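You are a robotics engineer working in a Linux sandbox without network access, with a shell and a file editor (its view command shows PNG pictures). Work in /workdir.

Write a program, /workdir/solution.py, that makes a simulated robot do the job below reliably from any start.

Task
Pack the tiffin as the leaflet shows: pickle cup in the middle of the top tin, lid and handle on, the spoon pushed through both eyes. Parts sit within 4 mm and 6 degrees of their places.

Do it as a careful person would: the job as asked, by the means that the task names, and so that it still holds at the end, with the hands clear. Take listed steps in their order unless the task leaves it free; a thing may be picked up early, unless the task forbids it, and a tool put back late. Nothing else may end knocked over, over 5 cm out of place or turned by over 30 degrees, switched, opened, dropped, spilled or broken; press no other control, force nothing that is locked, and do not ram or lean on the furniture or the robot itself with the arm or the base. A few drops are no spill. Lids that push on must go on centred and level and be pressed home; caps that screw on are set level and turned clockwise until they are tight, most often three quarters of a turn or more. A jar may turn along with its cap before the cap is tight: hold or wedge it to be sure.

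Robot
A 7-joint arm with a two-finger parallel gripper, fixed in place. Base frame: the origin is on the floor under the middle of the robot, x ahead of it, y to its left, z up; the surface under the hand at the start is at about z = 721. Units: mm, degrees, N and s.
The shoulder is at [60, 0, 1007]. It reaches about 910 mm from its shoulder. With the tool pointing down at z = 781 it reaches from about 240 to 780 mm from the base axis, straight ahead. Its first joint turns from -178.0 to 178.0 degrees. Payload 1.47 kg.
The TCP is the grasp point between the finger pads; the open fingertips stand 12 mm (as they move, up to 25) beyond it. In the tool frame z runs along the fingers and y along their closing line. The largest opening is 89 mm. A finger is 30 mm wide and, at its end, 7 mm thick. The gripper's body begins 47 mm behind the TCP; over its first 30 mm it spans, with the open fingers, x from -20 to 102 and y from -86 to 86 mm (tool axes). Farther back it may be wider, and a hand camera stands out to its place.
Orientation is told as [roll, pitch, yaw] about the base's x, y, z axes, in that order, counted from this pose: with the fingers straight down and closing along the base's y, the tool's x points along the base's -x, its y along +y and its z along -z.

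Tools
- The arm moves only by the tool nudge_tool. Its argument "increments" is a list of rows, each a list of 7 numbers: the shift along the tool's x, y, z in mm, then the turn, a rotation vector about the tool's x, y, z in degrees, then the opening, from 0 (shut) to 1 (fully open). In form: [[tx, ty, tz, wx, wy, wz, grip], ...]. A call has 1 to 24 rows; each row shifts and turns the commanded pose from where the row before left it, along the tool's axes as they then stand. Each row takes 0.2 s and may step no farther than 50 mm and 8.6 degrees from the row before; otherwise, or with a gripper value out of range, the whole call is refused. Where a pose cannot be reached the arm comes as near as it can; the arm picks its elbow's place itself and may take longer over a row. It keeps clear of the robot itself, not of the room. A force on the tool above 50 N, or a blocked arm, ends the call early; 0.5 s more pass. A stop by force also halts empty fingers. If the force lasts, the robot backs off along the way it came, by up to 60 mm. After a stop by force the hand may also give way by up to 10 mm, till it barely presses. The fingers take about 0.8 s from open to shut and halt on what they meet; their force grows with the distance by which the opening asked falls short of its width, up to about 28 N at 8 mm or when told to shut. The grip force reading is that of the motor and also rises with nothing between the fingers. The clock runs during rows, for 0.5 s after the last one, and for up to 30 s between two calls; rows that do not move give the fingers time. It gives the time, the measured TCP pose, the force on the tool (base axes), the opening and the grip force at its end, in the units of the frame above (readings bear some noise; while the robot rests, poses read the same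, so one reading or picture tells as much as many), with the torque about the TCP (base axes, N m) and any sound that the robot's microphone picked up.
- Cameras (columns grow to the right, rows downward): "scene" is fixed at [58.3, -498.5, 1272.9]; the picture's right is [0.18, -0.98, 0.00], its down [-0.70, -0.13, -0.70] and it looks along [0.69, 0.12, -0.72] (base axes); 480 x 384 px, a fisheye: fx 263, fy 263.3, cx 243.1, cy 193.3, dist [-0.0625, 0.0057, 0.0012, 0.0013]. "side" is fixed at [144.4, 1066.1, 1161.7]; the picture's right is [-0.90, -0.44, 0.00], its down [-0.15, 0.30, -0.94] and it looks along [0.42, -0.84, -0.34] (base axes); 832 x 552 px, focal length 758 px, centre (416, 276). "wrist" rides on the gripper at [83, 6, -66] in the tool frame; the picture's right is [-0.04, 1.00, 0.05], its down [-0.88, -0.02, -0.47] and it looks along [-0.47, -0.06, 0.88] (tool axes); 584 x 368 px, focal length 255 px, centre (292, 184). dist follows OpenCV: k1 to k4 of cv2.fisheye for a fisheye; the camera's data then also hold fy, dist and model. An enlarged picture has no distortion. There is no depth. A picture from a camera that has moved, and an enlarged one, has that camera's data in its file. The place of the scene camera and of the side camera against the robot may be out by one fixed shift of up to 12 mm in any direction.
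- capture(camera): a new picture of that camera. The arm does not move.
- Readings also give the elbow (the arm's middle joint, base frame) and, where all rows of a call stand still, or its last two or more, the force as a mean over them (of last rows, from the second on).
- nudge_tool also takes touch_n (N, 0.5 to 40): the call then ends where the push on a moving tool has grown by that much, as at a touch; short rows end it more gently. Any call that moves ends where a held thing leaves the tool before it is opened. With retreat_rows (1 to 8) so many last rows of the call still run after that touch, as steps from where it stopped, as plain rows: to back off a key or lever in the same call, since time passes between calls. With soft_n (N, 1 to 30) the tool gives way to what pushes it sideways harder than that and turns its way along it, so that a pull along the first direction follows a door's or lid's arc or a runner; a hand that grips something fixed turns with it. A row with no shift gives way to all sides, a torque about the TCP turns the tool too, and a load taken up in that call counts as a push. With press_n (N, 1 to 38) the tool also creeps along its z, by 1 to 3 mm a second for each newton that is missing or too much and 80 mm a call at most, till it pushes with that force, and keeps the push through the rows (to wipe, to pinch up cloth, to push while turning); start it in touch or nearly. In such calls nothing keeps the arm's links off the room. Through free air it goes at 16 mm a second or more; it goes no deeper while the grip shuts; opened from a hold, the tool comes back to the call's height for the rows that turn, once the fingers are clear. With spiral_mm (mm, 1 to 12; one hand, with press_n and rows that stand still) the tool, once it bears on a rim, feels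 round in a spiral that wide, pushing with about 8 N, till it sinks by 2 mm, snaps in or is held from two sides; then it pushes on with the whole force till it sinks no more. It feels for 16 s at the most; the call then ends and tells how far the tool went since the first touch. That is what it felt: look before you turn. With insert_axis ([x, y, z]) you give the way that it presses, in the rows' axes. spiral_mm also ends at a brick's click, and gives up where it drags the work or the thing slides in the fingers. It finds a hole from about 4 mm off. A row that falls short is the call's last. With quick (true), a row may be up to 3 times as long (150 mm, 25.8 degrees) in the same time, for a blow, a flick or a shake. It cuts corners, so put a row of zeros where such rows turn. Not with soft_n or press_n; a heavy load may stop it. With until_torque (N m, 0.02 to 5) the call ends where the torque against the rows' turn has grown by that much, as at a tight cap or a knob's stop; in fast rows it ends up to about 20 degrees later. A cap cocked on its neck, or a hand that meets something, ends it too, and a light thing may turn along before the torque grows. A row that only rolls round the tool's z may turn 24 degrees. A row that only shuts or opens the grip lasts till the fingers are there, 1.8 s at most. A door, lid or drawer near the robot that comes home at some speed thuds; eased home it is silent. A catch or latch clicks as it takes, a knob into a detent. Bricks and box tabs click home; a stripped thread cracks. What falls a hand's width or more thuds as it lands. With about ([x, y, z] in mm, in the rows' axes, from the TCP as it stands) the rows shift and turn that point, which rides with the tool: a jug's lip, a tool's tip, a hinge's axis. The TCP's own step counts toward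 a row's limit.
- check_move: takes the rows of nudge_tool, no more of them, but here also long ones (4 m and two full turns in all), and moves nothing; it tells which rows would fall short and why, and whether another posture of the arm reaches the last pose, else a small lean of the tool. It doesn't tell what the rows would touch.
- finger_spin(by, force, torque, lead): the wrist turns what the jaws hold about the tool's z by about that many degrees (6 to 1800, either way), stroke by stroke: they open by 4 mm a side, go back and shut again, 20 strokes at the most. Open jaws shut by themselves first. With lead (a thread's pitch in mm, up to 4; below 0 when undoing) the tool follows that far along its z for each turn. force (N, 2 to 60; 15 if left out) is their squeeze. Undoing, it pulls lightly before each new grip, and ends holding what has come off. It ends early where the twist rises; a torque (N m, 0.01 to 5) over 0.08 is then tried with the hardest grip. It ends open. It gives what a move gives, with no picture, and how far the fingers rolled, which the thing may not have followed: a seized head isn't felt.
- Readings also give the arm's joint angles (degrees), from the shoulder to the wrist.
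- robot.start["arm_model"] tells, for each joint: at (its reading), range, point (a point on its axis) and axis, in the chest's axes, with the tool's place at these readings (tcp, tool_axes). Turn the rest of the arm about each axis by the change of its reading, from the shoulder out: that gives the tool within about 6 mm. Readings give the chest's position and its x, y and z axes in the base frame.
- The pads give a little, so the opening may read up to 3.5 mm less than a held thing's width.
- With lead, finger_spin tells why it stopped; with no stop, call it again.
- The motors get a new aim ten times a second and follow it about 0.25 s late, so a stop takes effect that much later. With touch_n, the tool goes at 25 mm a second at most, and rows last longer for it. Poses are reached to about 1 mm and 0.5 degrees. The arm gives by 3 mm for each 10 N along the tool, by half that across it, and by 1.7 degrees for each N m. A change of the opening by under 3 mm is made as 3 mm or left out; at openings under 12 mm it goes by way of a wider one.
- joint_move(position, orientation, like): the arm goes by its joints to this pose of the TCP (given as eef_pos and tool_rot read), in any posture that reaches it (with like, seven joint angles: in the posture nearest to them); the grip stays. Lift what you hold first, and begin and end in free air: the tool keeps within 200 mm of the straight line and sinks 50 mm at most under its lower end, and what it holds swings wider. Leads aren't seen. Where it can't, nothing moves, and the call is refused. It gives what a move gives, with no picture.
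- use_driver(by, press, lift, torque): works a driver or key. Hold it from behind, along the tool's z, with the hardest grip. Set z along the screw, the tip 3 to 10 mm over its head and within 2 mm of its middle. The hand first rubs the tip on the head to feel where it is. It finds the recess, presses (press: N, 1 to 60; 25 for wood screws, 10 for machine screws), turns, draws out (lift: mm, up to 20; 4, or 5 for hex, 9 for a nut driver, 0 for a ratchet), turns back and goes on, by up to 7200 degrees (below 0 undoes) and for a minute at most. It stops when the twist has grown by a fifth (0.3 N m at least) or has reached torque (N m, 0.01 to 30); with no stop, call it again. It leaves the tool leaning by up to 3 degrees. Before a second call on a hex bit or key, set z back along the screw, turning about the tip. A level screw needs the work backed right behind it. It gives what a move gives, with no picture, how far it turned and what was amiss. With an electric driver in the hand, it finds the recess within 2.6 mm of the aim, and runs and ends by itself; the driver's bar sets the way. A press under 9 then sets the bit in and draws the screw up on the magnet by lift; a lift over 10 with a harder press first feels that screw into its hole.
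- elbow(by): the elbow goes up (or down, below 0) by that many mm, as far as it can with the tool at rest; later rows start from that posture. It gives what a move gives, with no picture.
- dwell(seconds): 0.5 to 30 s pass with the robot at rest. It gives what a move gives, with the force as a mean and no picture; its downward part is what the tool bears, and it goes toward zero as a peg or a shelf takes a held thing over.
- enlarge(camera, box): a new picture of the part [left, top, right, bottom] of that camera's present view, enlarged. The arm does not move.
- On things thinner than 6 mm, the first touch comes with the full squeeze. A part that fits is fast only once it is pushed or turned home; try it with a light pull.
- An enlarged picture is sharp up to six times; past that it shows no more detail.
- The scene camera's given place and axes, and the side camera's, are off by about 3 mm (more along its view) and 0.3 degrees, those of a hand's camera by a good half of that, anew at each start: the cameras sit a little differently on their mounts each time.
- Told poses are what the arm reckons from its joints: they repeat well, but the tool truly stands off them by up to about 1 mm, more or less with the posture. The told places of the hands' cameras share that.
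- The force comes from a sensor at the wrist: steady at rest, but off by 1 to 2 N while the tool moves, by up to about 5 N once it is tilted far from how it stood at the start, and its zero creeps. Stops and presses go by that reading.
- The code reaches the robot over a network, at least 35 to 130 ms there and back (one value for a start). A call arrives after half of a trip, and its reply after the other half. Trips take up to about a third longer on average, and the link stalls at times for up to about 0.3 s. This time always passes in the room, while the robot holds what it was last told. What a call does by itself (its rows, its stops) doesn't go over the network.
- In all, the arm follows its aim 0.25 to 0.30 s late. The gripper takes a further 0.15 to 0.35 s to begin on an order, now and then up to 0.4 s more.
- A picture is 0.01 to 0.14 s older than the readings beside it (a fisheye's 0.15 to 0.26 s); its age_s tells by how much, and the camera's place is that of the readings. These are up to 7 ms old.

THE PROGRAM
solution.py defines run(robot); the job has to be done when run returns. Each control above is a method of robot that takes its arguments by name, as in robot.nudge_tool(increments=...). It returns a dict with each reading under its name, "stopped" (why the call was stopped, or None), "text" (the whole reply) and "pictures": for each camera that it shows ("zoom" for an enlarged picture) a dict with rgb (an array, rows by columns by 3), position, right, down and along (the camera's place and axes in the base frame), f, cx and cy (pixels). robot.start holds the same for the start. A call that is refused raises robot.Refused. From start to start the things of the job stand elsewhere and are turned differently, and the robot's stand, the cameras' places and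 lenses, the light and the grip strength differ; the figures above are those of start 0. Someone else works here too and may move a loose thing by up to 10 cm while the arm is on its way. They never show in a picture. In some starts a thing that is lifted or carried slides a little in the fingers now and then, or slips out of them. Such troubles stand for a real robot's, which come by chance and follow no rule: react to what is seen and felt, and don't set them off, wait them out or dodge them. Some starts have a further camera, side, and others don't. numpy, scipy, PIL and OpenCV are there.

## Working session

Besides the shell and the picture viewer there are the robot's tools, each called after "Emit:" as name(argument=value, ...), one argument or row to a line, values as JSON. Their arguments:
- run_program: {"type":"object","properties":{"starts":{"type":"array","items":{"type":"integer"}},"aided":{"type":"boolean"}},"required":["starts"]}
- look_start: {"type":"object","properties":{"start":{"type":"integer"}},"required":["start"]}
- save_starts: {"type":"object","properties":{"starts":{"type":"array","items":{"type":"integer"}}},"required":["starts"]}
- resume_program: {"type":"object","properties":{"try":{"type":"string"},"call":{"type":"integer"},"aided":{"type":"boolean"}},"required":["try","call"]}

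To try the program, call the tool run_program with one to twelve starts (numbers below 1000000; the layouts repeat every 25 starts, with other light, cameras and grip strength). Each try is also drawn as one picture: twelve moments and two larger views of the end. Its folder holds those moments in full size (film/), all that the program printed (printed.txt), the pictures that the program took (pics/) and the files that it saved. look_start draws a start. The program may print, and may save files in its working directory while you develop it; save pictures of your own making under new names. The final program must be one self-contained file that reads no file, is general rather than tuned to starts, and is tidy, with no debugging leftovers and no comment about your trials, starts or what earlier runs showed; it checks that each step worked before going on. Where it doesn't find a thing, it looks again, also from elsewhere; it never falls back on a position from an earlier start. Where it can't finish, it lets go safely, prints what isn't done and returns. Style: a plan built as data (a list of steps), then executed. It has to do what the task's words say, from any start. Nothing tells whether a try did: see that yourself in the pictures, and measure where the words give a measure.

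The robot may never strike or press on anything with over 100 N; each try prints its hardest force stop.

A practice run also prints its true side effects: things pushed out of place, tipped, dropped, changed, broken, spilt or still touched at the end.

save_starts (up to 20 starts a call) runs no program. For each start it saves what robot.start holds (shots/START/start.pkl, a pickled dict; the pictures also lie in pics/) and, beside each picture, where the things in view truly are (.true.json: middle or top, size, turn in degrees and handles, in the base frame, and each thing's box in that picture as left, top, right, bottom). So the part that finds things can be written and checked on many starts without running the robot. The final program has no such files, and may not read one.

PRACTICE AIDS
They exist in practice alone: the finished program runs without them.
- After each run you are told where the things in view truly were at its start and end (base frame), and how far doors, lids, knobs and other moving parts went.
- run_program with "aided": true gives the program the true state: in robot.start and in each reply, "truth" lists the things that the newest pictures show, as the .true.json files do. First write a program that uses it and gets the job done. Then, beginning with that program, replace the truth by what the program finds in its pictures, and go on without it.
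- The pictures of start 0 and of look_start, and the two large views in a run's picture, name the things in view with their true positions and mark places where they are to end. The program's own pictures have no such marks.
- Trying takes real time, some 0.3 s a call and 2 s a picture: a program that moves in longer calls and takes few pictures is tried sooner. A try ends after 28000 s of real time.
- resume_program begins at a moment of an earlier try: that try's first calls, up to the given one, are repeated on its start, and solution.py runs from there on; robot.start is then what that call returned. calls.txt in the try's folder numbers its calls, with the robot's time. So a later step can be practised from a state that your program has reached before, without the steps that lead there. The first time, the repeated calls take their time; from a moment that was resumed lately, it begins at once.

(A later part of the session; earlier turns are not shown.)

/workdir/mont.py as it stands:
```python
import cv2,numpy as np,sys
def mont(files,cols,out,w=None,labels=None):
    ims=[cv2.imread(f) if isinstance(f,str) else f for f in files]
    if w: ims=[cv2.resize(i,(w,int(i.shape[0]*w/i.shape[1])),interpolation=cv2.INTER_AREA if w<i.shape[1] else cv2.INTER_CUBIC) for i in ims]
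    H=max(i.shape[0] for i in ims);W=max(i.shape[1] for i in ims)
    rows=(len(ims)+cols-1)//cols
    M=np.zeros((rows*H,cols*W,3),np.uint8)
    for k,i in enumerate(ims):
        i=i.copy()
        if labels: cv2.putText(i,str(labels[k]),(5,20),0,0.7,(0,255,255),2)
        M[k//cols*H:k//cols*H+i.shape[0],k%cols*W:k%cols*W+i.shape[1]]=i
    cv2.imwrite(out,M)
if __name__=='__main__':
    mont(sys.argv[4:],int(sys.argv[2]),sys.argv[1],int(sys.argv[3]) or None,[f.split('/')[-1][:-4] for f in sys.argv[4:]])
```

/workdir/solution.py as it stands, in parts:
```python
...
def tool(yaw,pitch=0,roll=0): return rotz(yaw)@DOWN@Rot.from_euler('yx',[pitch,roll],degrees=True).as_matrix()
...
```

```bash
cd /workdir; cat runs/$(ls runs | tail -1)/printed.txt | sed 's/F \[.*o 88.8//' | cut -c1-250
```

```text
 0.0 [278.8, 258.0, 1004.3] [0.1, -0.1, 0.1]  0.0 [49.2, -27.2, 0.4, 136.6, 0.2, 70.4, -130.5] None 
moved 2.4 [450.5, 329.4, 1000.2] [-0.2, -0.1, -60.1]  0.1 [39.9, 6.9, 0.3, 103.0, -0.1, 70.3, -79.7] None 
 3.5 [449.9, 329.4, 1000.1] [-0.1, -0.1, -59.9]  0.0 [39.9, 6.8, 0.3, 103.3, -0.1, 70.1, -79.8] None 
[0.3 0.  0. ] err [ 0.25 -0.15 -0.2 ] [-0.1, -0.1, -59.9] later [ 0.2  -0.06 -0.2 ] [-0.1, -0.1, -59.9]
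[0.3 0.  0. ] err [-0.1  -0.06 -0.2 ] [-0.1, -0.1, -59.9] later [-0.1  -0.06 -0.2 ] [-0.1, -0.1, -59.9]
[0.3 0.  0. ] err [-0.4  -0.06 -0.2 ] [-0.1, -0.1, -59.9] later [-0.4  -0.06 -0.2 ] [-0.1, -0.1, -59.9]
[0.3 0.  0. ] err [-0.7  -0.06 -0.2 ] [-0.1, -0.1, -59.9] later [-0.7  -0.06 -0.2 ] [-0.1, -0.1, -59.9]
[0.3 0.  0. ] err [ 0.05  0.32 -0.3 ] [-0.1, -0.1, -59.9] later [-0.09  0.35 -0.3 ] [-0.1, -0.1, -59.9]
[0.3 0.  0. ] err [-0.39  0.35 -0.3 ] [-0.1, -0.1, -59.9] later [-0.39  0.35 -0.3 ] [-0.1, -0.1, -59.9]
[0.3 0.  0. ] err [-0.69  0.35 -0.3 ] [-0.1, -0.1, -59.9] later [-0.69  0.35 -0.3 ] [-0.1, -0.1, -59.9]
[0.3 0.  0. ] err [ 0.39 -0.24  0.  ] [-0.1, -0.1, -59.9] later [ 0.26 -0.2  -0.1 ] [-0.1, -0.1, -59.9]
[0.3 0.  0. ] err [-0.04 -0.2  -0.1 ] [-0.1, -0.1, -59.9] later [-0.04 -0.2  -0.1 ] [-0.1, -0.1, -59.9]
[0.3 0.  0. ] err [-0.34 -0.2  -0.1 ] [-0.1, -0.1, -59.9] later [-0.34 -0.2  -0.1 ] [-0.1, -0.1, -59.9]
[-0.5  0.   0. ] err [ 0.16 -0.2  -0.1 ] [-0.1, -0.1, -59.9] later [ 0.16 -0.2  -0.1 ] [-0.1, -0.1, -59.9]
[-0.5  0.   0. ] err [-0.35 -0.66 -0.2 ] [-0.1, -0.1, -59.9] later [-0.21 -0.7  -0.2 ] [-0.1, -0.1, -59.9]
[-0.5  0.   0. ] err [ 0.29 -0.7  -0.2 ] [-0.1, -0.1, -59.9] later [ 0.29 -0.7  -0.2 ] [-0.1, -0.1, -59.9]
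[-0.5  0.   0. ] err [-0.21  0.23  0.1 ] [-0.1, -0.1, -59.9] later [-0.16  0.14  0.1 ] [-0.1, -0.1, -59.9]
[-0.5  0.   0. ] err [0.29 0.23 0.1 ] [-0.1, -0.1, -59.9] later [0.29 0.23 0.1 ] [-0.1, -0.1, -59.9]
[-0.5  0.   0. ] err [-0.37 -0.56 -0.2 ] [-0.1, -0.1, -60.0] later [-0.23 -0.6  -0.2 ] [-0.1, -0.1, -59.9]
[0.  0.4 0. ] err [-0.23 -1.   -0.2 ] [-0.1, -0.1, -59.9] later [-0.23 -1.   -0.2 ] [-0.1, -0.1, -59.9]
[0.  0.4 0. ] err [-0.75 -0.31  0.  ] [-0.1, -0.1, -59.9] later [-0.61 -0.34  0.  ] [-0.1, -0.1, -59.9]
[0.  0.4 0. ] err [-0.61 -0.74  0.  ] [-0.1, -0.1, -59.9] later [-0.61 -0.74  0.  ] [-0.1, -0.1, -59.9]
[0.  0.4 0. ] err [ 0.21 -0.56  0.  ] [-0.1, -0.1, -59.9] later [-0.07 -0.48  0.  ] [-0.1, -0.1, -59.9]
[0.  0.4 0. ] err [-0.26  0.05 -0.2 ] [-0.2, -0.1, -59.9] later [-0.17  0.1  -0.3 ] [-0.1, -0.1, -59.9]
[0.  0.4 0. ] err [-0.12 -0.39 -0.2 ] [-0.1, -0.1, -59.9] later [-0.12 -0.39 -0.2 ] [-0.1, -0.1, -59.9]
[0.  0.4 0. ] err [-0.12 -0.79 -0.2 ] [-0.1, -0.1, -59.9] later [-0.17 -0.7  -0.3 ] [-0.1, -0.1, -59.9]
[0.  0.4 0. ] err [-0.84 -0.34 -0.1 ] [-0.1, -0.1, -59.9] later [-0.79 -0.43 -0.2 ] [-0.1, -0.1, -59.9]
[0.  0.  0.4] err [-0.71 -0.38 -0.6 ] [-0.1, -0.1, -59.9] later [-0.79 -0.43 -0.5 ] [-0.1, -0.1, -59.9]
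[0.  0.  0.4] err [-0.6   0.03 -0.2 ] [-0.1, -0.1, -59.9] later [-0.63 -0.1   0.  ] [-0.1, -0.1, -59.9]
[0.  0.  0.4] err [-0.63 -0.1  -0.5 ] [-0.1, -0.1, -59.9] later [-0.63 -0.1  -0.5 ] [-0.1, -0.1, -59.9]
[0.  0.  0.4] err [-0.68 -0.02 -0.9 ] [-0.1, -0.1, -59.9] later [-0.63 -0.1  -0.8 ] [-0.1, -0.1, -59.9]
[0.  0.  0.4] err [-0.67 -0.24 -0.1 ] [-0.1, -0.1, -59.9] later [-0.76 -0.29 -0.1 ] [-0.1, -0.1, -59.9]
[0.  0.  0.4] err [-0.76 -0.29 -0.6 ] [-0.1, -0.1, -59.9] later [-0.76 -0.29 -0.6 ] [-0.1, -0.1, -59.9]
[0.  0.  0.4] err [-0.72 -0.15  0.2 ] [-0.1, -0.1, -59.9] later [-0.67 -0.24  0.2 ] [-0.1, -0.1, -59.9]
[0.  0.  0.4] err [-0.72 -0.15 -0.3 ] [-0.1, -0.1, -59.9] later [-0.72 -0.15 -0.3 ] [-0.1, -0.1, -59.9]
[ 0  0 20] err [-0.73 -0.73  0.3 ] [-0.2, -0.1, -59.9] later [-0.57 -0.41 -0.3 ] [-0.1, -0.1, -59.9]
[  0   0 -20] err [ 0.17 -0.1  -0.7 ] [-0.1, -0.1, -59.9] later [ 0.5  -0.26  0.1 ] [-0.1, -0.1, -59.9]
[ 0  0 20] err [-0.55 -0.05  0.2 ] [-0.2, -0.1, -59.9] later [-0.55 -0.05 -0.2 ] [-0.1, -0.1, -59.9]
[  0   0 -20] err [-0.51  0.08 -0.6 ] [-0.1, -0.1, -59.9] later [-0.31 -0.26 -0.1 ] [-0.1, -0.1, -59.9]
[ 0  0 20] err [-0.26 -0.35 -0.2 ] [-0.2, -0.1, -59.9] later [-0.22 -0.21 -0.4 ] [-0.1, -0.1, -59.9]
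[  0   0 -20] err [-0.27 -0.13 -0.4 ] [-0.1, -0.1, -59.9] later [-0.27 -0.13 -0.6 ] [-0.1, -0.1, -59.9]
[20  0  0] err [-0.07 -0.12 -0.2 ] [-0.2, -0.1, -60.0] later [-0.26  0.   -0.4 ] [-0.1, -0.1, -59.9]
[-20   0   0] err [-0.51  0.08 -0.7 ] [-0.1, -0.1, -59.9] later [-0.29  0.1  -0.5 ] [-0.1, -0.1, -59.9]
[20  0  0] err [ 0.04 -0.52 -0.4 ] [-0.2, -0.1, -59.9] later [ 0.04 -0.52 -0.4 ] [-0.1, -0.1, -59.9]
[-20   0   0] err [ 0.21  0.04 -0.6 ] [-0.1, -0.1, -59.9] later [ 0.35  0.   -0.5 ] [-0.1, -0.1, -59.9]
[20  0  0] err [ 0.37 -0.68 -0.2 ] [-0.2, -0.1, -59.9] later [-0.04 -0.57 -0.3 ] [-0.1, -0.1, -59.9]
[-20   0   0] err [-0.55 -0.05 -0.6 ] [-0.1, -0.1, -59.9] later [-0.5  -0.14 -0.4 ] [-0.1, -0.1, -59.9]
[ 0 20  0] err [-0.13 -0.18  0.  ] [-0.2, -0.1, -60.0] later [-0.3  -0.28 -0.3 ] [-0.1, -0.1, -59.9]
[  0 -20   0] err [ 0.24 -0.41 -0.1 ] [-0.1, -0.1, -59.9] later [ 0.14 -0.23 -0.4 ] [-0.1, -0.1, -59.9]
[ 0 20  0] err [-0.    0.01 -0.1 ] [-0.2, -0.1, -60.0] later [ 0.2  -0.34  0.1 ] [-0.1, -0.1, -59.9]
[  0 -20   0] err [-0.42 -0.67 -0.2 ] [-0.1, -0.1, -59.9] later [-0.48 -0.36 -0.1 ] [-0.1, -0.1, -59.9]
[ 0 20  0] err [-0.15 -0.54 -1.  ] [-0.2, -0.1, -60.0] later [-0.19 -0.68 -0.5 ] [-0.1, -0.1, -59.9]
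[  0 -20   0] err [-0.04 -0.33  0.3 ] [-0.1, -0.1, -59.9] later [-0.14 -0.16  0.2 ] [-0.1, -0.1, -59.9]
time: 88.2
eef_pos: [417.9, 578.0, 998.8]
tool_rot: [0.1, 0.0, -60.0]
contact_force: [0.0, 0.5, -0.5]
moment: [-0.07, 0.0, 0.0]
opening: 88.8
grasp_force: 0.1
joint angles: [57.0, 56.9, 5.2, 25.5, -4.4, 97.6, -60.7]
elbow: [204.9, 232.0, 1123.0]
out of reach, approached as far as the arm can: row 9 (row 9: the arm is stretched; short by 9.0 mm and 0.0 degrees)
joints allow a turn about the tool's z of: [240.0, -120.0]
chest position: [0.2, 0.1, 1007.0]
chest axes: [[1.0, 0.0, 0.0], [0.0, 1.0, 0.0], [0.0, 0.0, 1.0]]
dict_keys(['stopped', 'text', 'time', 'eef_pos', 'tool_rot', 'contact_force', 'moment', 'opening', 'grasp_force', 'joint angles', 'elbow', 'out of reach, approached as far as the arm can', "joints allow a turn about the tool's z of", 'chest position'
 89.0 [417.8, 578.0, 999.5] [0.2, 0.1, -60.0]  0.1 [57.0, 56.7, 5.2, 25.7, -4.4, 97.5, -60.7] None 
back 91.5 [448.5, 329.2, 999.7] [0.2, 0.1, -60.0]  0.2 [39.7, 6.2, 0.6, 104.1, 0.0, 69.4, -79.7] None 
0 93.9 [450.7, 330.8, 1000.0] [-0.1, 0.1, -0.2]  0.1 [36.0, 7.1, 4.5, 103.0, -0.6, 70.1, -139.1] None 
[129.3, 55.0, 1291.0]
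30 95.4 [450.0, 329.7, 1000.0] [-0.1, 0.0, 30.0]  0.1 [34.1, 6.8, 6.5, 103.3, -1.0, 70.0, -169.2] None 
[128.0, 52.9, 1292.2]
45 96.9 [450.2, 329.7, 1000.4] [0.0, 0.2, 45.1]  0.1 [-17.5, 14.1, 63.8, 102.8, -13.3, 71.5, -175.1] None 
[163.9, 17.0, 1285.9]
60 98.1 [449.9, 330.9, 1000.7] [-0.1, -0.1, 59.9]  0.2 [-29.2, 33.6, 87.2, 101.3, -34.4, 79.0, -175.1] None 
[229.0, -35.0, 1249.9]
90 99.7 [450.6, 328.2, 998.3] [0.3, 0.0, 82.5]  0.0 [-9.0, 92.9, 129.5, 96.5, -88.0, 129.5, -175.2] None 
[357.1, -5.9, 1024.9]
120 100.4 [450.1, 328.4, 998.3] [0.2, 0.1, 82.6]  0.0 [-9.0, 92.8, 129.3, 96.5, -88.0, 129.5, -175.2] None 
[357.1, -6.2, 1025.9]
time: 100.4
eef_pos: [450.1, 328.4, 998.3]
tool_rot: [0.2, 0.1, 82.6]
contact_force: [0.2, 0.2, -0.1]
moment: [-0.02, 0.03, 0.01]
opening: 88.8
grasp_force: 0.0
joint angles: [-9.0, 92.8, 129.3, 96.5, -88.0, 129.5, -175.2]
elbow: [357.1, -6.2, 1025.9]
out of reach, approached as far as the arm can: row 1 (row 1: joint 7 at its end (1 is at the shoulder); short by 0.0 mm and 6.0 degrees)
joints allow a turn about the tool's z of: [350.0, 0.0]
chest position: [0.2, 0.1, 1007.0]
chest axes: [[1.0, 0.0, 0.0], [0.0, 1.0, 0.0], [0.0, 0.0, 1.0]]
30 102.6 [449.7, 330.3, 1000.4] [0.0, -0.3, 29.9]  0.1 [-9.2, 92.2, 129.1, 96.7, -87.7, 128.9, -122.5] None 
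[357.1, -7.1, 1029.1]
-30 105.0 [450.0, 330.2, 999.7] [-0.1, 0.2, -29.8]  0.1 [-9.9, 91.1, 127.8, 96.1, -86.3, 127.7, -62.9] None 
[356.0, -9.0, 1034.0]
-90 107.4 [449.5, 330.7, 1000.3] [-0.1, 0.0, -90.3]  0.2 [-10.1, 90.6, 127.4, 96.2, -85.9, 127.3, -2.4] None 
[356.0, -9.9, 1036.0]
-150 109.8 [450.8, 329.7, 1000.7] [0.2, 0.2, -149.6]  0.1 [-11.4, 89.1, 125.9, 96.4, -84.6, 125.6, 56.6] None 
[354.8, -15.9, 1041.9]
-210 112.1 [449.6, 329.7, 999.1] [0.2, 0.0, 149.7]  0.1 [-12.1, 88.1, 124.7, 96.4, -83.2, 124.4, 117.3] None 
[354.1, -19.2, 1046.0]
-270 114.5 [449.9, 330.6, 999.2] [0.2, 0.1, 90.3]  0.0 [-17.6, 78.9, 116.5, 96.8, -74.4, 114.5, 175.0] None 
[343.9, -41.0, 1086.0]
-300 116.2 [450.0, 329.6, 1001.1] [-0.1, -0.1, 59.7]  0.0 [-25.9, 20.4, 75.8, 102.7, -20.7, 73.1, 175.6] None 
[184.8, -4.2, 1277.0]
```

```bash
cd /workdir; mkdir -p src; cat > src/a_geo.py <<'E'
"""Pack the tiffin: three tins, pickle cup, lid, handle and locking spoon.

Lengths are mm, angles degrees, forces N. Poses are 4 x 4 matrices in the base frame.
"""
from dataclasses import dataclass, field
from itertools import product

import cv2
import numpy as np
from scipy import ndimage
from scipy.spatial.transform import Rotation

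# ---------------------------------------------------------------- geometry

UP = np.array([0.0, 0.0, 1.0])


def shift(x=0.0, y=0.0, z=0.0):
    pose = np.eye(4)
    pose[:3, 3] = x, y, z
    return pose


def turn(x=0.0, y=0.0, z=0.0):
    """The pose that turns by a rotation vector."""
    pose = np.eye(4)
    pose[:3, :3] = cv2.Rodrigues(np.radians([x, y, z]))[0]
    return pose


def inverse(pose):
    return np.linalg.inv(pose)


def carry(pose, points):
    """Points given in a pose's own axes, in the axes of its parent."""
    return np.asarray(points, float) @ pose[:3, :3].T + pose[:3, 3]


def nudged(pose, delta):
    """A pose shifted and turned along its own axes by six numbers."""
    return pose @ shift(*delta[:3]) @ turn(*delta[3:])


def difference(a, b):
    """The six numbers that nudge pose a to pose b."""
    step = inverse(a) @ b
    return np.r_[step[:3, 3], Rotation.from_matrix(step[:3, :3]).as_rotvec(degrees=True)]


def length(vector):
    return float(np.linalg.norm(vector))


def unit(vectors):
    return vectors / (np.linalg.norm(vectors, axis=-1, keepdims=True) + 1e-9)


def heading(vector):
    return float(np.degrees(np.arctan2(vector[1], vector[0])))


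def toward(angle):
    return np.array([np.cos(np.radians(angle)), np.sin(np.radians(angle)), 0.0])


def wrap(angle, period=360.0):
    return (angle + period / 2) % period - period / 2


def tilt_of(pose):
    return float(np.degrees(np.arccos(min(1.0, abs(pose[2, 2])))))


def upright(pose):
    """The level pose with the same place and heading."""
    return shift(*pose[:3, 3]) @ turn(z=heading(pose[:3, 0]))


class Trouble(Exception):
    """A step did not work as it should."""


E
cat > src/b_arm.py <<'E'
# ---------------------------------------------------------------- arm

SHOULDER = np.array([60.0, 0.0, 1007.0])
UPPER_ARM, FOREARM = 297.7, 351.2
WRIST_BACK, WRIST_ASIDE = 247.0, 76.0   # the wrist joint, behind the TCP and off the tool's axis
FULL_OPENING = 88.8
DOWN = turn(y=180)                      # the tool's axes with the fingers straight down


def wrist_of(pose):
    """The wrist joint, and the direction from it to the tool's axis, with the elbow up."""
    axis = pose[:3, 2]
    behind = pose[:3, 3] - WRIST_BACK * axis
    away = behind - SHOULDER
    outward = unit(away - (away @ axis) * axis)
    return behind - WRIST_ASIDE * outward, outward


def spin_of(pose):
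    """The last joint's angle: 0 with the camera on the side away from the robot."""
    outward = wrist_of(pose)[1]
    return -heading(outward @ pose[:3, :3])


def reachable(pose):
    return 230 < length(wrist_of(pose)[0] - SHOULDER) < 644 and abs(spin_of(pose)) < 165


def to_polar(pose):
    """Bearing, radius, height, spin and lean: moves that are straight in these suit the joints."""
    offset = pose[:3, 3] - SHOULDER
    bearing = heading(offset)
    local = turn(z=-bearing) @ pose
    axis = np.cross(-UP, local[:3, 2])
    lean = unit(axis) * np.degrees(np.arcsin(min(1.0, length(axis))))
    spin = -heading((turn(*-lean) @ local)[:3, 0])
    return np.array([bearing, length(offset[:2]), pose[2, 3], spin, lean[0], lean[1]])


def from_polar(polar):
    bearing, radius, height, spin, lean_x, lean_y = polar
    return (shift(*SHOULDER[:2]) @ turn(z=bearing) @ shift(radius, 0, height)
            @ turn(lean_x, lean_y) @ turn(z=180 - spin) @ DOWN)


class Arm:
    """Moves to absolute poses, on top of the robot's relative rows."""

    def __init__(self, robot):
        self.robot = robot
        self.note(robot.start)
        self.aim = self.pose
        self.grip = min(1.0, self.opening / FULL_OPENING)

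    def note(self, reply):
        self.reply = reply
        self.pose = shift(*reply["eef_pos"])
        self.pose[:3, :3] = Rotation.from_euler("xyz", reply["tool_rot"], degrees=True).as_matrix() @ DOWN[:3, :3]
        self.opening = reply["opening"]

    def follow(self, poses, **options):
        """Go through poses, a row each. False if the arm was stopped or fell short."""
        for first in range(0, len(poses), 24):
            chain = [self.aim] + poses[first:first + 24]
            rows = [[*map(float, difference(a, b)), self.grip] for a, b in zip(chain, chain[1:])]
            self.note(self.robot.nudge_tool(increments=rows, **options))
            self.aim = chain[-1]
            if self.reply["stopped"] or "out of reach" in self.reply["text"]:
                self.aim = self.pose
                return False
        return True

    def line(self, goal, step=20.0, **options):
        """Move straight, by step mm a row."""
        delta = difference(self.aim, goal)
        rows = int(max(length(delta[:3]) / step, length(delta[3:]) / 6)) + 1
        return self.follow([nudged(self.aim, delta * (k + 1) / rows) for k in range(rows)], **options)

    def swing(self, goal, step=35.0):
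        """Move round the robot, easing in and out, without passing the last joint's end."""
        start, end = to_polar(self.aim), to_polar(goal)
        joint = self.reply["joint angles"][6]
        start[3] = joint + wrap(start[3] - joint)
        for rows in range(2, 200):
            shares = np.interp(np.arange(rows + 1) / rows, [0, 0.15, 0.85, 1], [0, 0.09, 0.91, 1])
            poses = [from_polar(start + (end - start) * share) for share in shares]
            steps = [difference(a, b) for a, b in zip(poses, poses[1:])]
            if all(length(s[:3]) < step and length(s[3:]) < 8 for s in steps):
                break
        return self.follow(poses[1:])

    def rest(self, rows=3):
        """Stand still; gives the mean force on the tool."""
        self.follow([self.aim] * rows)
        return np.array(self.reply["contact_force"])

    def jaws(self, opening):
        self.grip = float(np.clip(opening / FULL_OPENING, 0, 1))
        self.rest()

    def unwind(self, goal):
        """Go by the joints into the plain elbow-up posture."""
        angles = Rotation.from_matrix((goal @ DOWN)[:3, :3]).as_euler("xyz", degrees=True)
        like = [to_polar(goal)[0], 0, 0, 90, 0, 90, spin_of(goal)]
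        self.note(self.robot.joint_move(position=goal[:3, 3].tolist(), orientation=angles.tolist(),
                                        like=[float(a) for a in like]))
        self.aim = goal if length(difference(self.pose, goal)) < 3 else self.pose


E
cat > dev/dbg.py <<'E'
import pickle, time
np.set_printoptions(precision=2,suppress=True,linewidth=200)
def show(a,tag=''):
    r=a.reply; print(tag,r['time'],r['eef_pos'],r['tool_rot'],'F',r['contact_force'],'M',r['moment'],'o',r['opening'],r['grasp_force'],r['joint angles'],r['stopped'],[ (k,r[k]) for k in r if k not in('stopped','text','time','eef_pos','tool_rot','contact_force','moment','opening','grasp_force','joint angles','elbow','chest position','chest axes','truth','pictures','arm_model') and not k.startswith('joints allow')])
def campose(c):
    T=shift(*c['position']); T[:3,:3]=np.c_[c['right'],c['down'],c['along']]; return T
def proj(c,P):
    q=carry(inverse(campose(c)),np.atleast_2d(P)); return q[:,:2]/q[:,2:]*c['f']+[c['cx'],c['cy']]
TR={}
def cap(robot,cam='wrist'):
    r=robot.capture(camera=cam); TR.update({t['name']:t for t in r.get('truth',[])}); return r['pictures'][cam]
def zoom(robot,c,P,rad,cam='wrist'):
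    u,v=proj(c,P)[0]; h=rad*c['f']/((np.array(P)-c['position'])@c['along']); H,W=c['rgb'].shape[:2]; w=h*W/H
    try: r=robot.enlarge(camera=cam,box=[int(max(0,u-w)),int(max(0,v-h)),int(min(W,u+w)),int(min(H,v+h))])
    except robot.Refused as e: print('refused',e); return
    TR.update({t['name']:t for t in r.get('truth',[])}); return r['pictures']['zoom']
E
cat > dev/e1.py <<'E'
def run(robot):
    a=Arm(robot); TR.update({t['name']:t for t in robot.start['truth']})
    mount=inverse(a.pose)@campose(robot.start['pictures']['wrist']); print(mount)
    a.line(shift(z=100)@a.aim)
    a.unwind(from_polar([40,400,1100,-90,0,0])); show(a); print(spin_of(a.pose))
    side=robot.start['pictures']['side']
    Z=721
    def look(P,yaw,d,rads,pitch=0):
        R=turn(z=yaw)@DOWN@turn(y=pitch); C=R@mount
        T=shift(*(np.array(P)-C[:3,3]-unit(C[:3,2]-0.25*C[:3,1])*d))@R
        if not reachable(T): print('unreach',P,yaw); return
        a.swing(T); a.rest(2); show(a); c=cap(robot)
        for Q,r in rads: zoom(robot,c,np.array(P)+Q,r)
    o=[0,0,0]
    for yaw in (0,-90,-180,90):
        look([535,332,Z+170],yaw,170,[([0,53.5,-3],14),([0,-53.5,-3],14),([0,0,-165],62)])
    for yaw in (0,-90,-180,90):
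        look([400,420,Z+10],yaw,290,[([31,9,0],70),([-31,-60,8],50),([-31,40,8],50),([96,120,25],65)])
    for yaw in (0,-180):
        look([383,184,Z+10],yaw,290,[(o,60)])
    look([640,337,Z+10],0,300,[([44,0,5],30),([7,131,20],65),([-38,-165,20],65)])
    for pol in ([50,600,1000,0,0,-35],[30,500,950,0,0,0]):
        a.swing(from_polar(pol)); a.rest(); show(a); print(wrist_of(a.pose)); cap(robot,'side')
E
cat src/a_geo.py src/b_arm.py dev/dbg.py dev/e1.py > solution.py
```

```text
(no output)
```

Emit:
run_program(
  starts=[0],
  aided=true,
)

```text
start 0: the program ran to its end; ended at 80 s after 78 calls; force stops 0; side effects: none; picture: runs/007_start0/film.png
truly, at the start (base frame, mm): tiffin frame middle [535.0, 332.0, 809.0], turned -90.0 degrees; green tiffin tin middle [496.0, 540.0, 745.0], turned -20.0 degrees; red tiffin tin middle [602.0, 172.0, 745.0], turned -21.0 degrees; blue tiffin tin middle [647.0, 468.0, 745.0], turned -45.0 degrees; pickle cup middle [684.0, 337.0, 734.0], turned 84.0 degrees; tiffin lid middle [383.0, 184.0, 735.0], turned 161.0 degrees; tiffin handle middle [431.0, 429.0, 750.0], turned -94.0 degrees; locking spoon middle [369.0, 407.0, 739.0], turned -92.0 degrees; spoon rest middle [369.0, 395.0, 730.0], turned -92.0 degrees
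truly, at the end (base frame, mm): tiffin frame middle [535.0, 332.0, 809.0], turned -90.0 degrees; green tiffin tin middle [496.0, 540.0, 745.0], turned -20.0 degrees; red tiffin tin middle [602.0, 172.0, 745.0], turned -21.0 degrees; blue tiffin tin middle [647.0, 468.0, 745.0], turned -45.0 degrees; pickle cup middle [684.0, 337.0, 734.0], turned 84.0 degrees; tiffin lid middle [383.0, 184.0, 735.0], turned 161.0 degrees; tiffin handle middle [431.0, 429.0, 750.0], turned -94.0 degrees; locking spoon middle [369.0, 407.0, 739.0], turned -92.0 degrees; spoon rest middle [369.0, 395.0, 730.0], turned -92.0 degrees; leaflet middle [829.0, 365.0, 854.0], turned -98.0 degrees
 -0.1] F [0.3, 0.1, -0.2] M [-0.03, 0.04, -0.01] o 88.8 0.1 [36.4, 29.6, -5.0, 73.4, 2.5, 77.3, -148.4] None [('mean force', [0.24, 0.04, -0.13])]
 11.4 [537.3, 288.7, 988.3] [0.1, 0.1, -90.0] F [0.1, 0.2, -0.2] M [-0.03, 0.02, -0.01] o 88.8 0.0 [46.9, 16.9, -18.4, 92.9, 5.6, 70.9, -62.6] None [('mean force', [0.25, 0.19, 0.0])]
 16.0 [491.8, 329.6, 988.7] [0.1, -0.1, -179.8] F [0.2, 0.3, 0.1] M [-0.04, 0.02, -0.01] o 88.8 0.2 [61.2, 14.9, -27.1, 96.4, 7.1, 70.5, 32.2] None [('mean force', [0.11, 0.29, 0.01])]
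 20.6 [532.3, 375.3, 988.3] [0.0, 0.1, 90.1] F [0.3, 0.1, 0.2] M [-0.01, 0.03, -0.01] o 88.8 0.0 [65.5, 30.9, -37.8, 77.8, 18.7, 77.6, 117.6] None [('mean force', [0.23, 0.23, -0.02])]
 31.0 [414.1, 429.3, 943.9] [0.2, -0.1, 0.1] F [0.1, 0.0, 0.2] M [0.0, 0.02, -0.02] o 88.8 0.0 [47.0, 17.4, 3.9, 98.6, -1.3, 63.7, -128.8] None [('mean force', [-0.01, 0.13, 0.09])]
 35.6 [408.2, 404.9, 944.1] [-0.1, 0.1, -89.7] F [0.2, 0.2, 0.0] M [-0.03, 0.03, -0.01] o 88.8 0.1 [55.9, 13.4, -7.3, 104.1, 2.1, 62.6, -42.4] None [('mean force', [0.2, 0.25, 0.05])]
 40.3 [384.5, 410.7, 944.2] [0.2, -0.1, -179.7] F [0.3, 0.3, 0.0] M [-0.04, 0.05, -0.01] o 88.8 0.1 [63.0, 11.7, -12.2, 106.6, 2.7, 62.2, 49.5] None [('mean force', [0.26, 0.28, -0.05])]
 44.9 [390.4, 434.7, 943.9] [0.1, -0.2, 90.3] F [0.2, 0.1, 0.0] M [-0.01, 0.03, -0.01] o 88.8 0.1 [72.9, 16.6, -22.7, 101.1, 7.3, 63.6, 137.4] None [('mean force', [0.22, 0.15, -0.05])]
 55.4 [398.1, 193.6, 943.9] [0.0, -0.1, 0.1] F [0.2, 0.5, 0.0] M [-0.07, 0.04, -0.01] o 88.8 0.1 [62.1, -16.1, -30.4, 135.2, -9.5, 59.0, -142.5] None [('mean force', [0.25, 0.36, -0.11])]
 63.0 [368.5, 174.3, 943.8] [-0.2, -0.3, -179.9] F [0.2, 0.3, 0.2] M [-0.03, 0.03, 0.0] o 88.8 0.0 [35.9, -20.9, -6.2, 141.6, -2.2, 59.4, 31.2] None [('mean force', [0.2, 0.38, 0.08])]
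 70.7 [652.0, 347.3, 953.1] [0.0, 0.0, 0.3] F [0.2, 0.2, 0.0] M [-0.02, 0.03, -0.01] o 88.8 0.1 [29.1, 52.4, 3.4, 41.3, -2.7, 86.4, -148.9] None [('mean force', [0.2, 0.21, -0.06])]
 76.9 [445.2, 459.1, 998.1] [0.0, 35.0, -129.8] F [-0.3, 0.1, -0.6] M [0.08, -0.04, 0.0] o 88.8 0.0 [60.0, 4.1, -10.0, 122.0, 2.1, 19.0, -1.8] None [('mean force', [-0.47, 0.09, -0.48])]
(array([ 314.41,  302.63, 1156.84]), array([0.53, 0.63, 0.57]))
 80.3 [493.1, 250.3, 948.1] [-0.3, 0.0, -149.6] F [0.2, 0.6, -0.1] M [-0.08, 0.03, -0.01] o 88.8 0.0 [47.1, 7.1, -18.0, 112.0, 2.8, 61.3, -2.5] None [('mean force', [0.17, 0.43, -0.03])]
(array([ 427.93,  211.2 , 1195.1 ]), array([ 0.87,  0.5 , -0.  ]))
```

```bash
cd /workdir; R=runs/$(ls runs | tail -1); echo $R; head -8 $R/printed.txt | cut -c1-300; grep -E "unreach|refus" $R/printed.txt; python3 mont.py v/a.png 3 584 $(ls $R/pics/*zoom*.png | head -12);  python3 mont.py v/b.png 4 480 $(ls $R/pics/*zoom*.png | tail -n +13)
```

```text
runs/007_start0
[[ -0.05  -0.88  -0.46  83.37]
 [  1.    -0.02  -0.06   6.76]
 [  0.05  -0.47   0.88 -67.03]
 [  0.     0.     0.     1.  ]]
 3.2 [366.4, 256.9, 1100.2] [-0.1, 0.3, -50.1] F [0.1, 0.0, 0.1] M [0.0, 0.02, -0.02] o 88.8 0.0 [44.9, -14.8, -4.3, 110.4, -0.8, 84.5, -89.1] None []
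-89.85198245612776
 6.8 [577.8, 334.8, 988.3] [-0.1, 0.1, -0.1] F [0.3, 0.1, -0.2] M [-0.03, 0.04, -0.01] o 88.8 0.1 [36.4, 29.6, -5.0, 73.4, 2.5, 77.3, -148.4] None [('mean force', [0.24, 0.04, -0.13])]
 11.4 [537.3, 288.7, 988.3] [0.1, 0.1, -90.0] F [0.1, 0.2, -0.2] M [-0.03, 0.02, -0.01] o 88.8 0.0 [46.9, 16.9, -18.4, 92.9, 5.6, 70.9, -62.6] None [('mean force', [0.25, 0.19, 0.0])]
```

View /workdir/v/a.png

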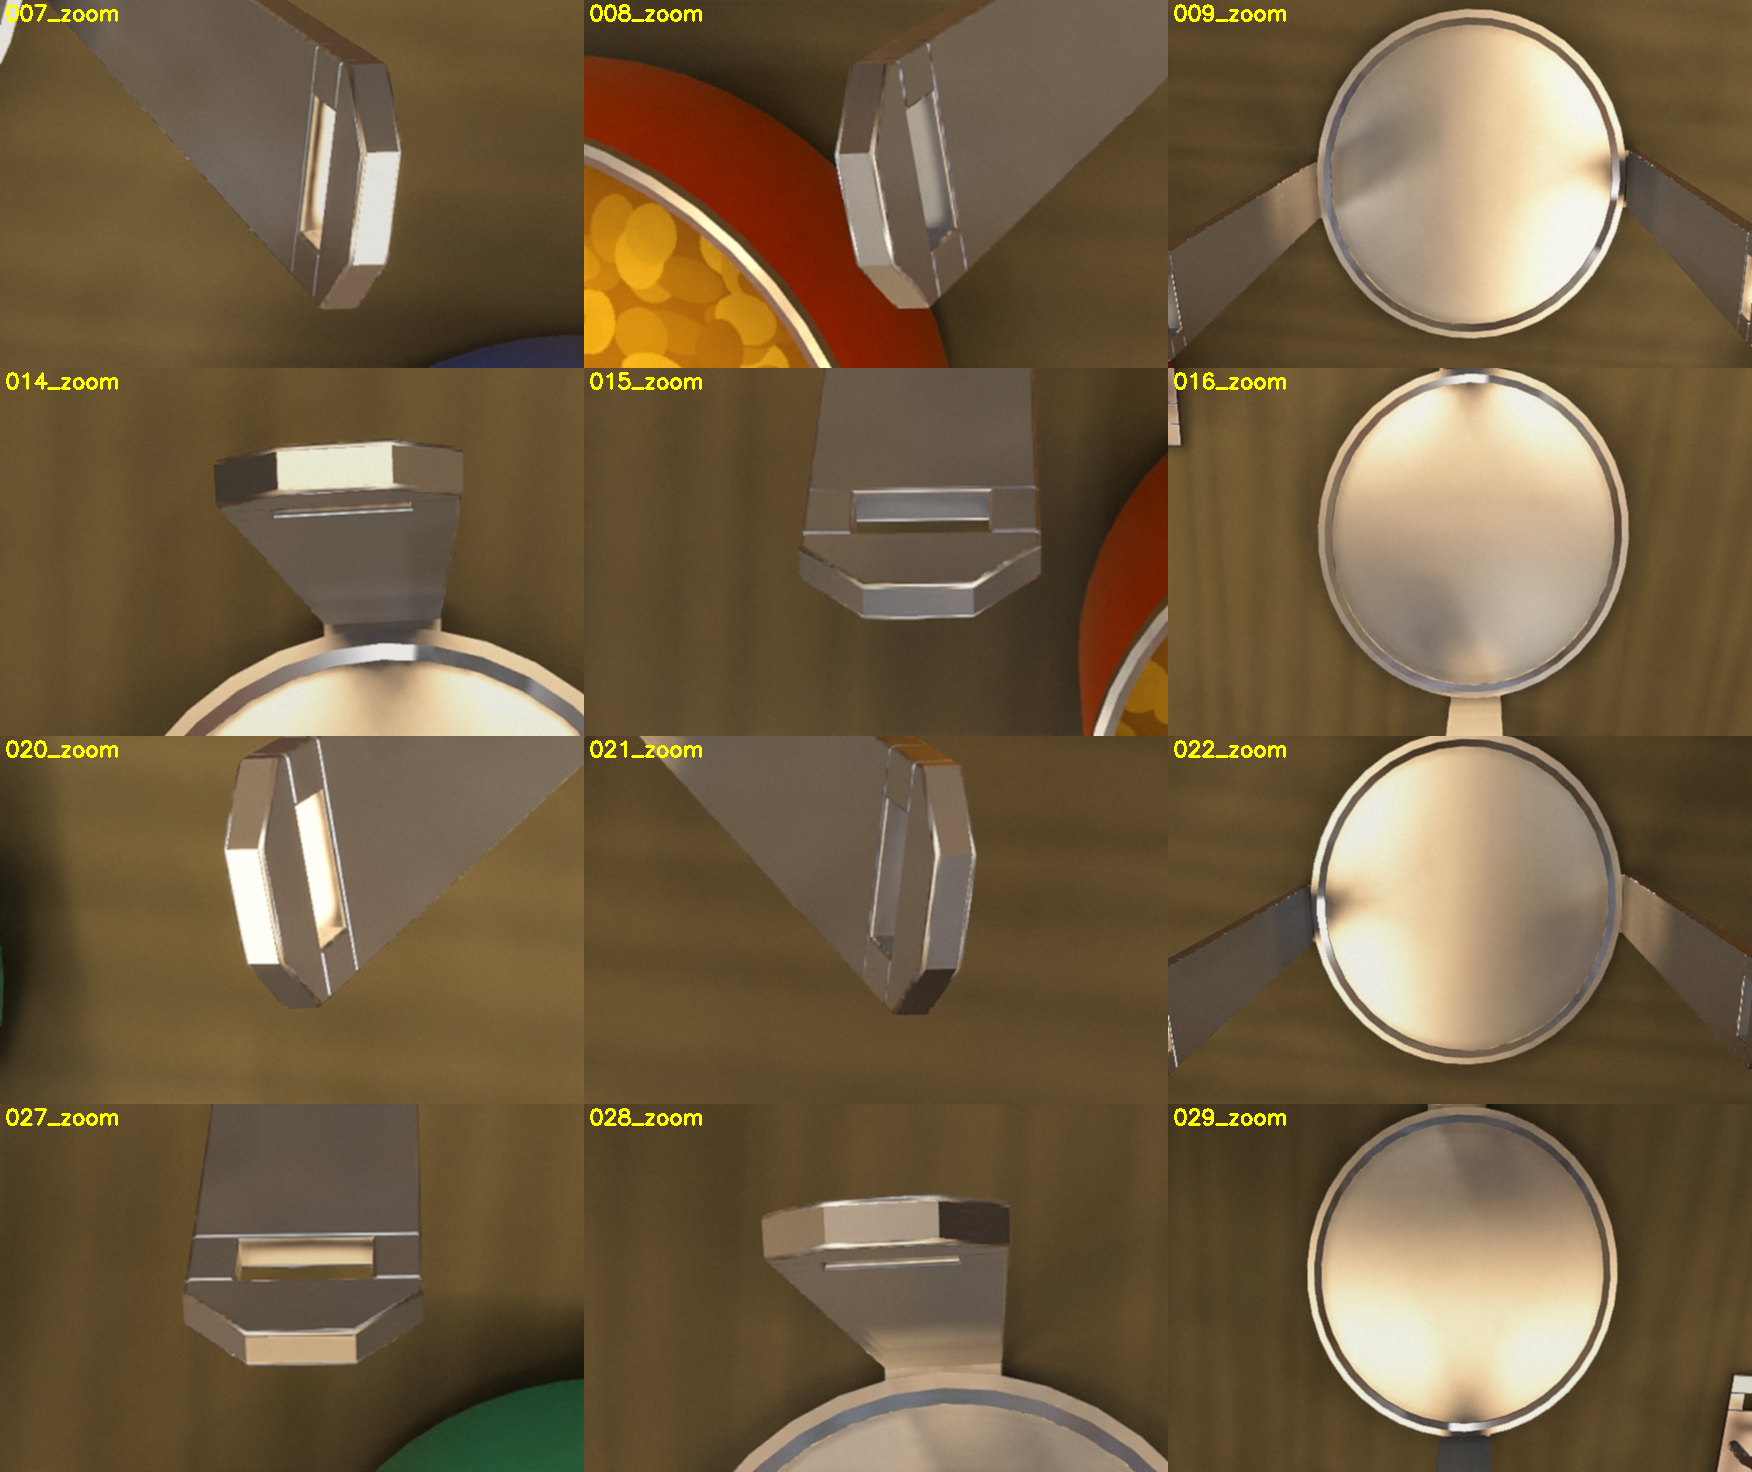

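View /workdir/v/b.png

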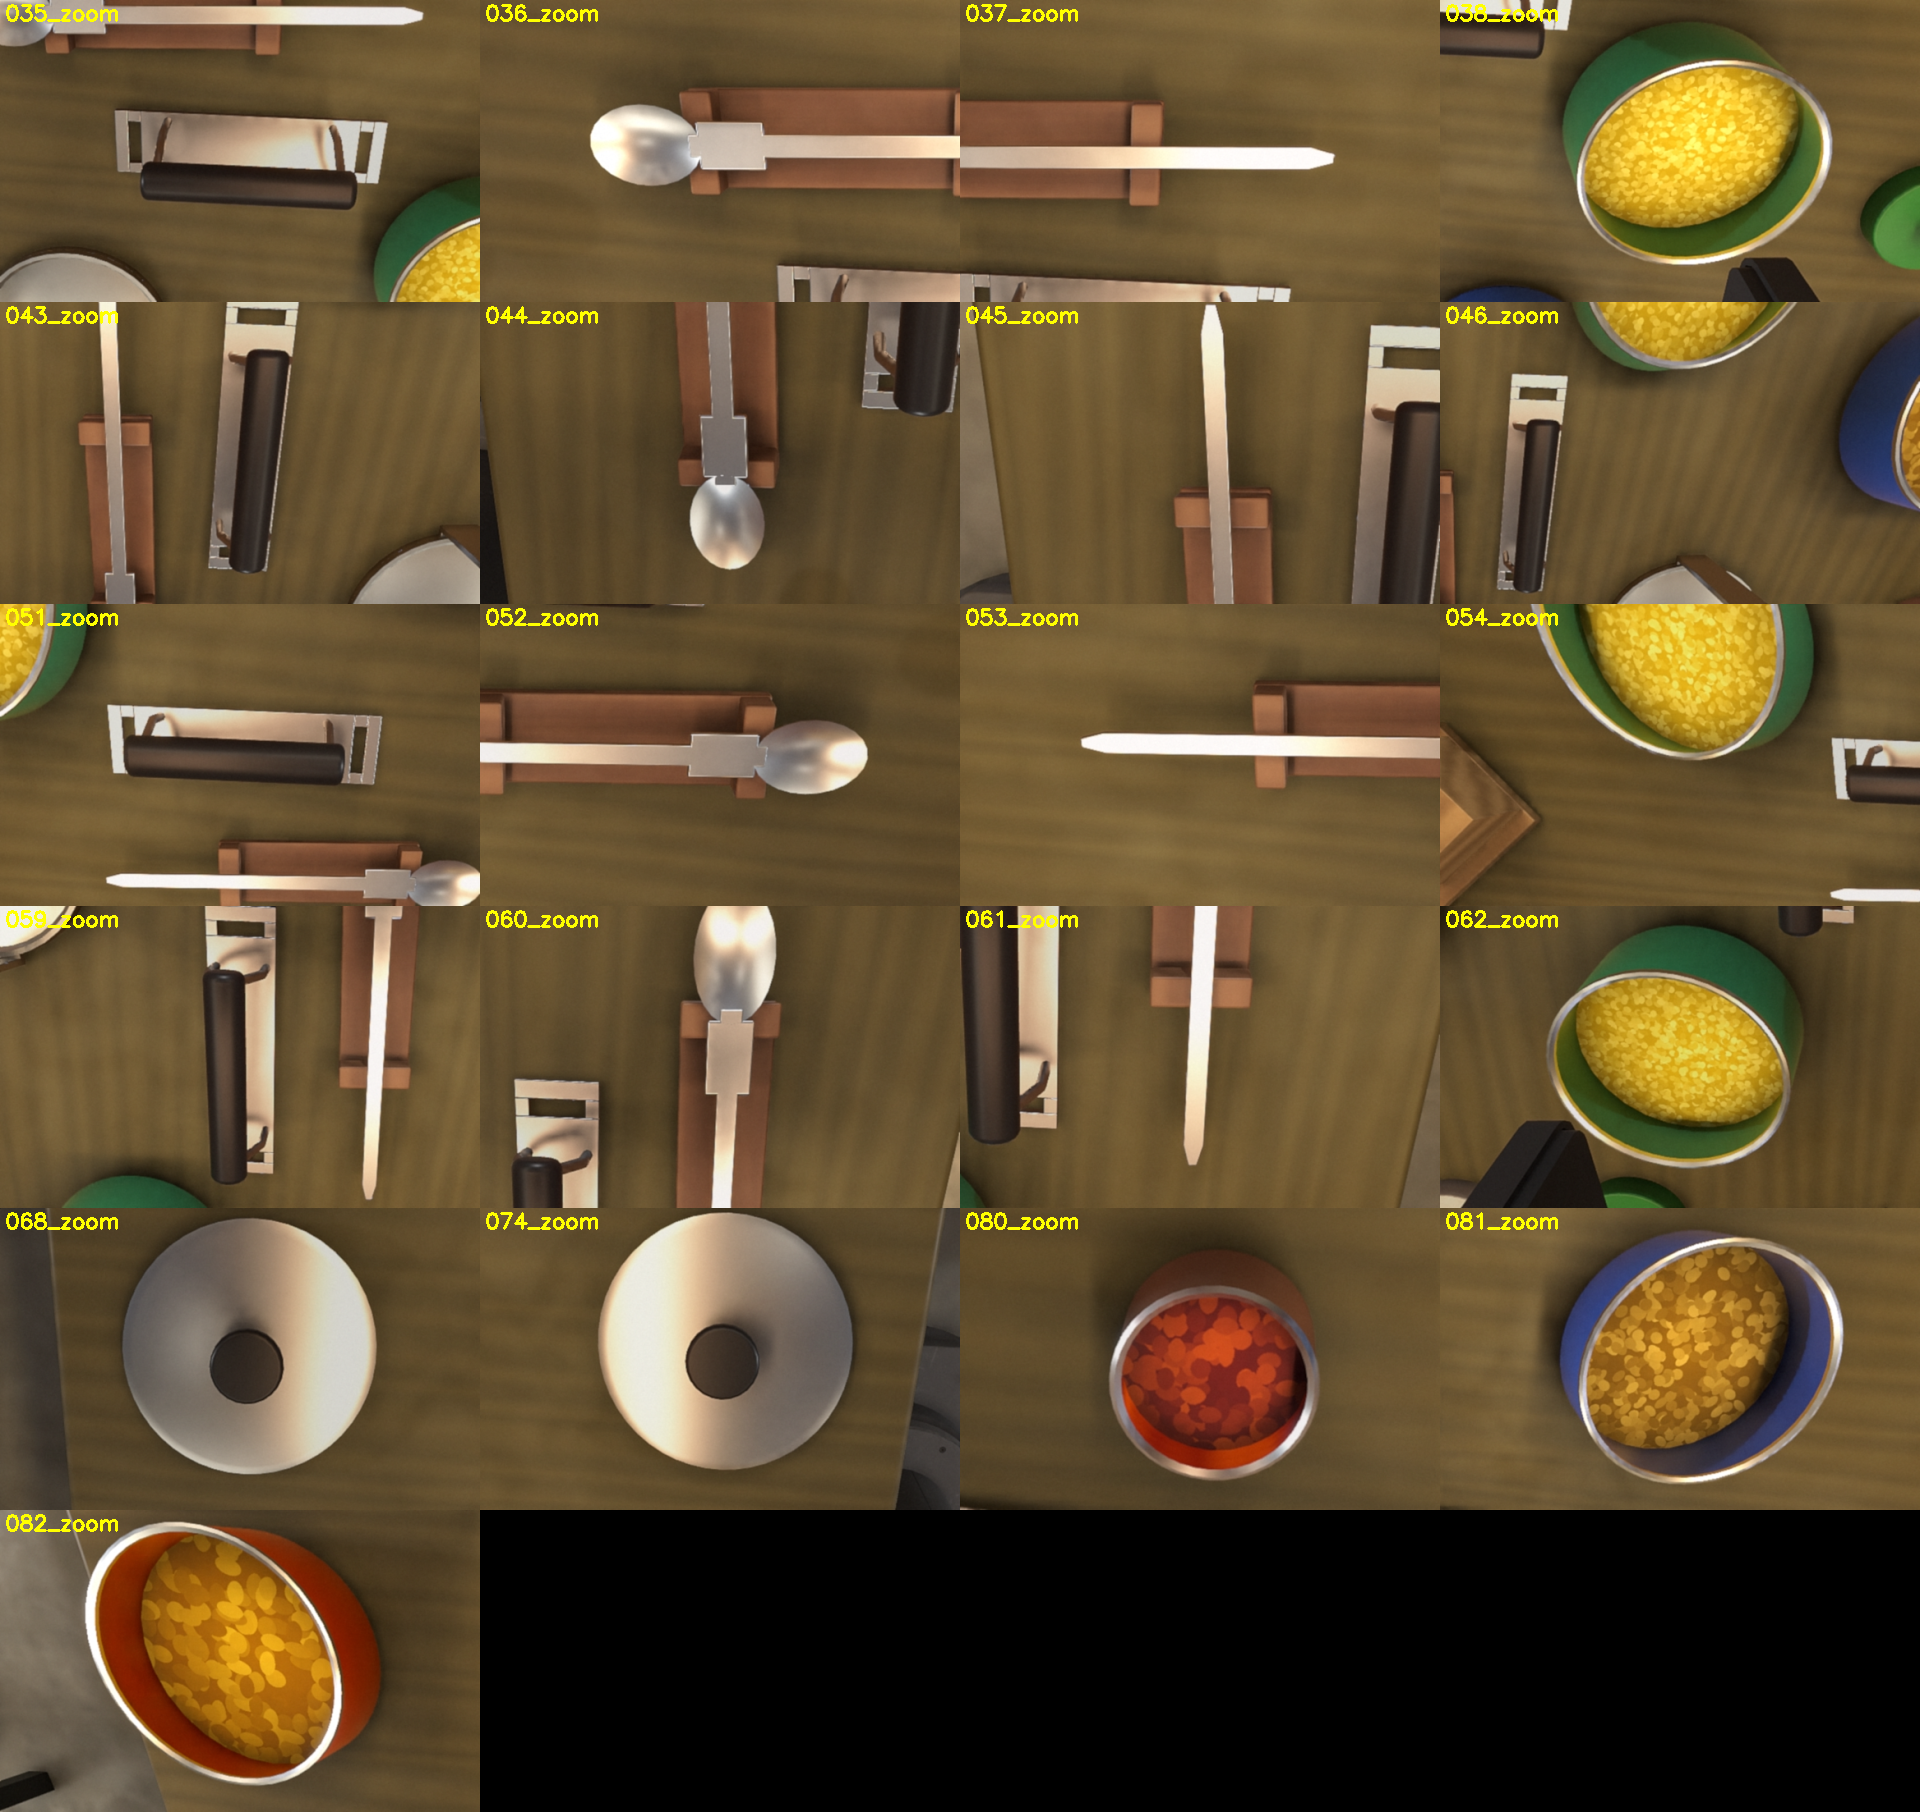

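```bash
cd /workdir; cat > dev/e1.py <<'E'
def run(robot):
    a=Arm(robot); TR.update({t['name']:t for t in robot.start['truth']})
    D=[]
    def tiles():
        c=cap(robot); out=[c]
        for u,v in product((0,274),(0,172)):
            out.append(robot.enlarge(camera='wrist',box=[u,v,u+310,v+196])['pictures']['zoom'])
        return out
    a.line(shift(z=1130-a.aim[2,3])@a.aim,step=40)
    a.unwind(from_polar([35,480,1130,0,0,-30])); a.rest(2)
    D.append(dict(pose=a.pose,opening=a.opening,tiles=tiles(),zooms={}))
    c=np.mean([TR[n]['centre'] for n in ('green tiffin tin','red tiffin tin','blue tiffin tin','tiffin lid','tiffin frame')],0)
    for k,spin in enumerate((-135,-45,45,135)):
        pol=to_polar(shift(c[0],c[1],1080)@DOWN); pol[3]=spin; pol[1]=min(pol[1],560)
        a.swing(from_polar(pol)@shift(x=70)); a.rest(2)
        D.append(dict(pose=a.pose,opening=a.opening,tiles=tiles(),zooms={}))
        if k in(0,2):
            for n,r in (('tiffin frame',110),('pickle cup',35),('tiffin handle',75),('locking spoon',95),('green tiffin tin',65),('red tiffin tin',65),('blue tiffin tin',65),('tiffin lid',65)):
                D[-1]['zooms'][n]=zoom(robot,D[-1]['tiles'][0],TR[n]['centre'],r)
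    s=TR['locking spoon']; S=np.array(s['centre'])
    for dy in (90,-90):
        T=shift(S[0],S[1],S[2]+230)@turn(z=s['yaw']+dy)@DOWN
        pol=to_polar(T); pol[3]=np.clip(pol[3],-160,160)
        a.swing(from_polar(pol)); a.rest(2); cc=cap(robot)
        D.append(dict(pose=a.pose,opening=a.opening,tiles=[cc],zooms={'locking spoon':zoom(robot,cc,S,68)}))
    pickle.dump(dict(D=D,TR=TR),open('data.pkl','wb'))
E
cat src/a_geo.py src/b_arm.py dev/dbg.py dev/e1.py > solution.py; df -h . | tail -1; free -g | head -2
```

```text
/dev/vda        252G  1.6G   80G   2% /
               total        used        free      shared  buff/cache   available
Mem:               3           0           3           0           0           3
```

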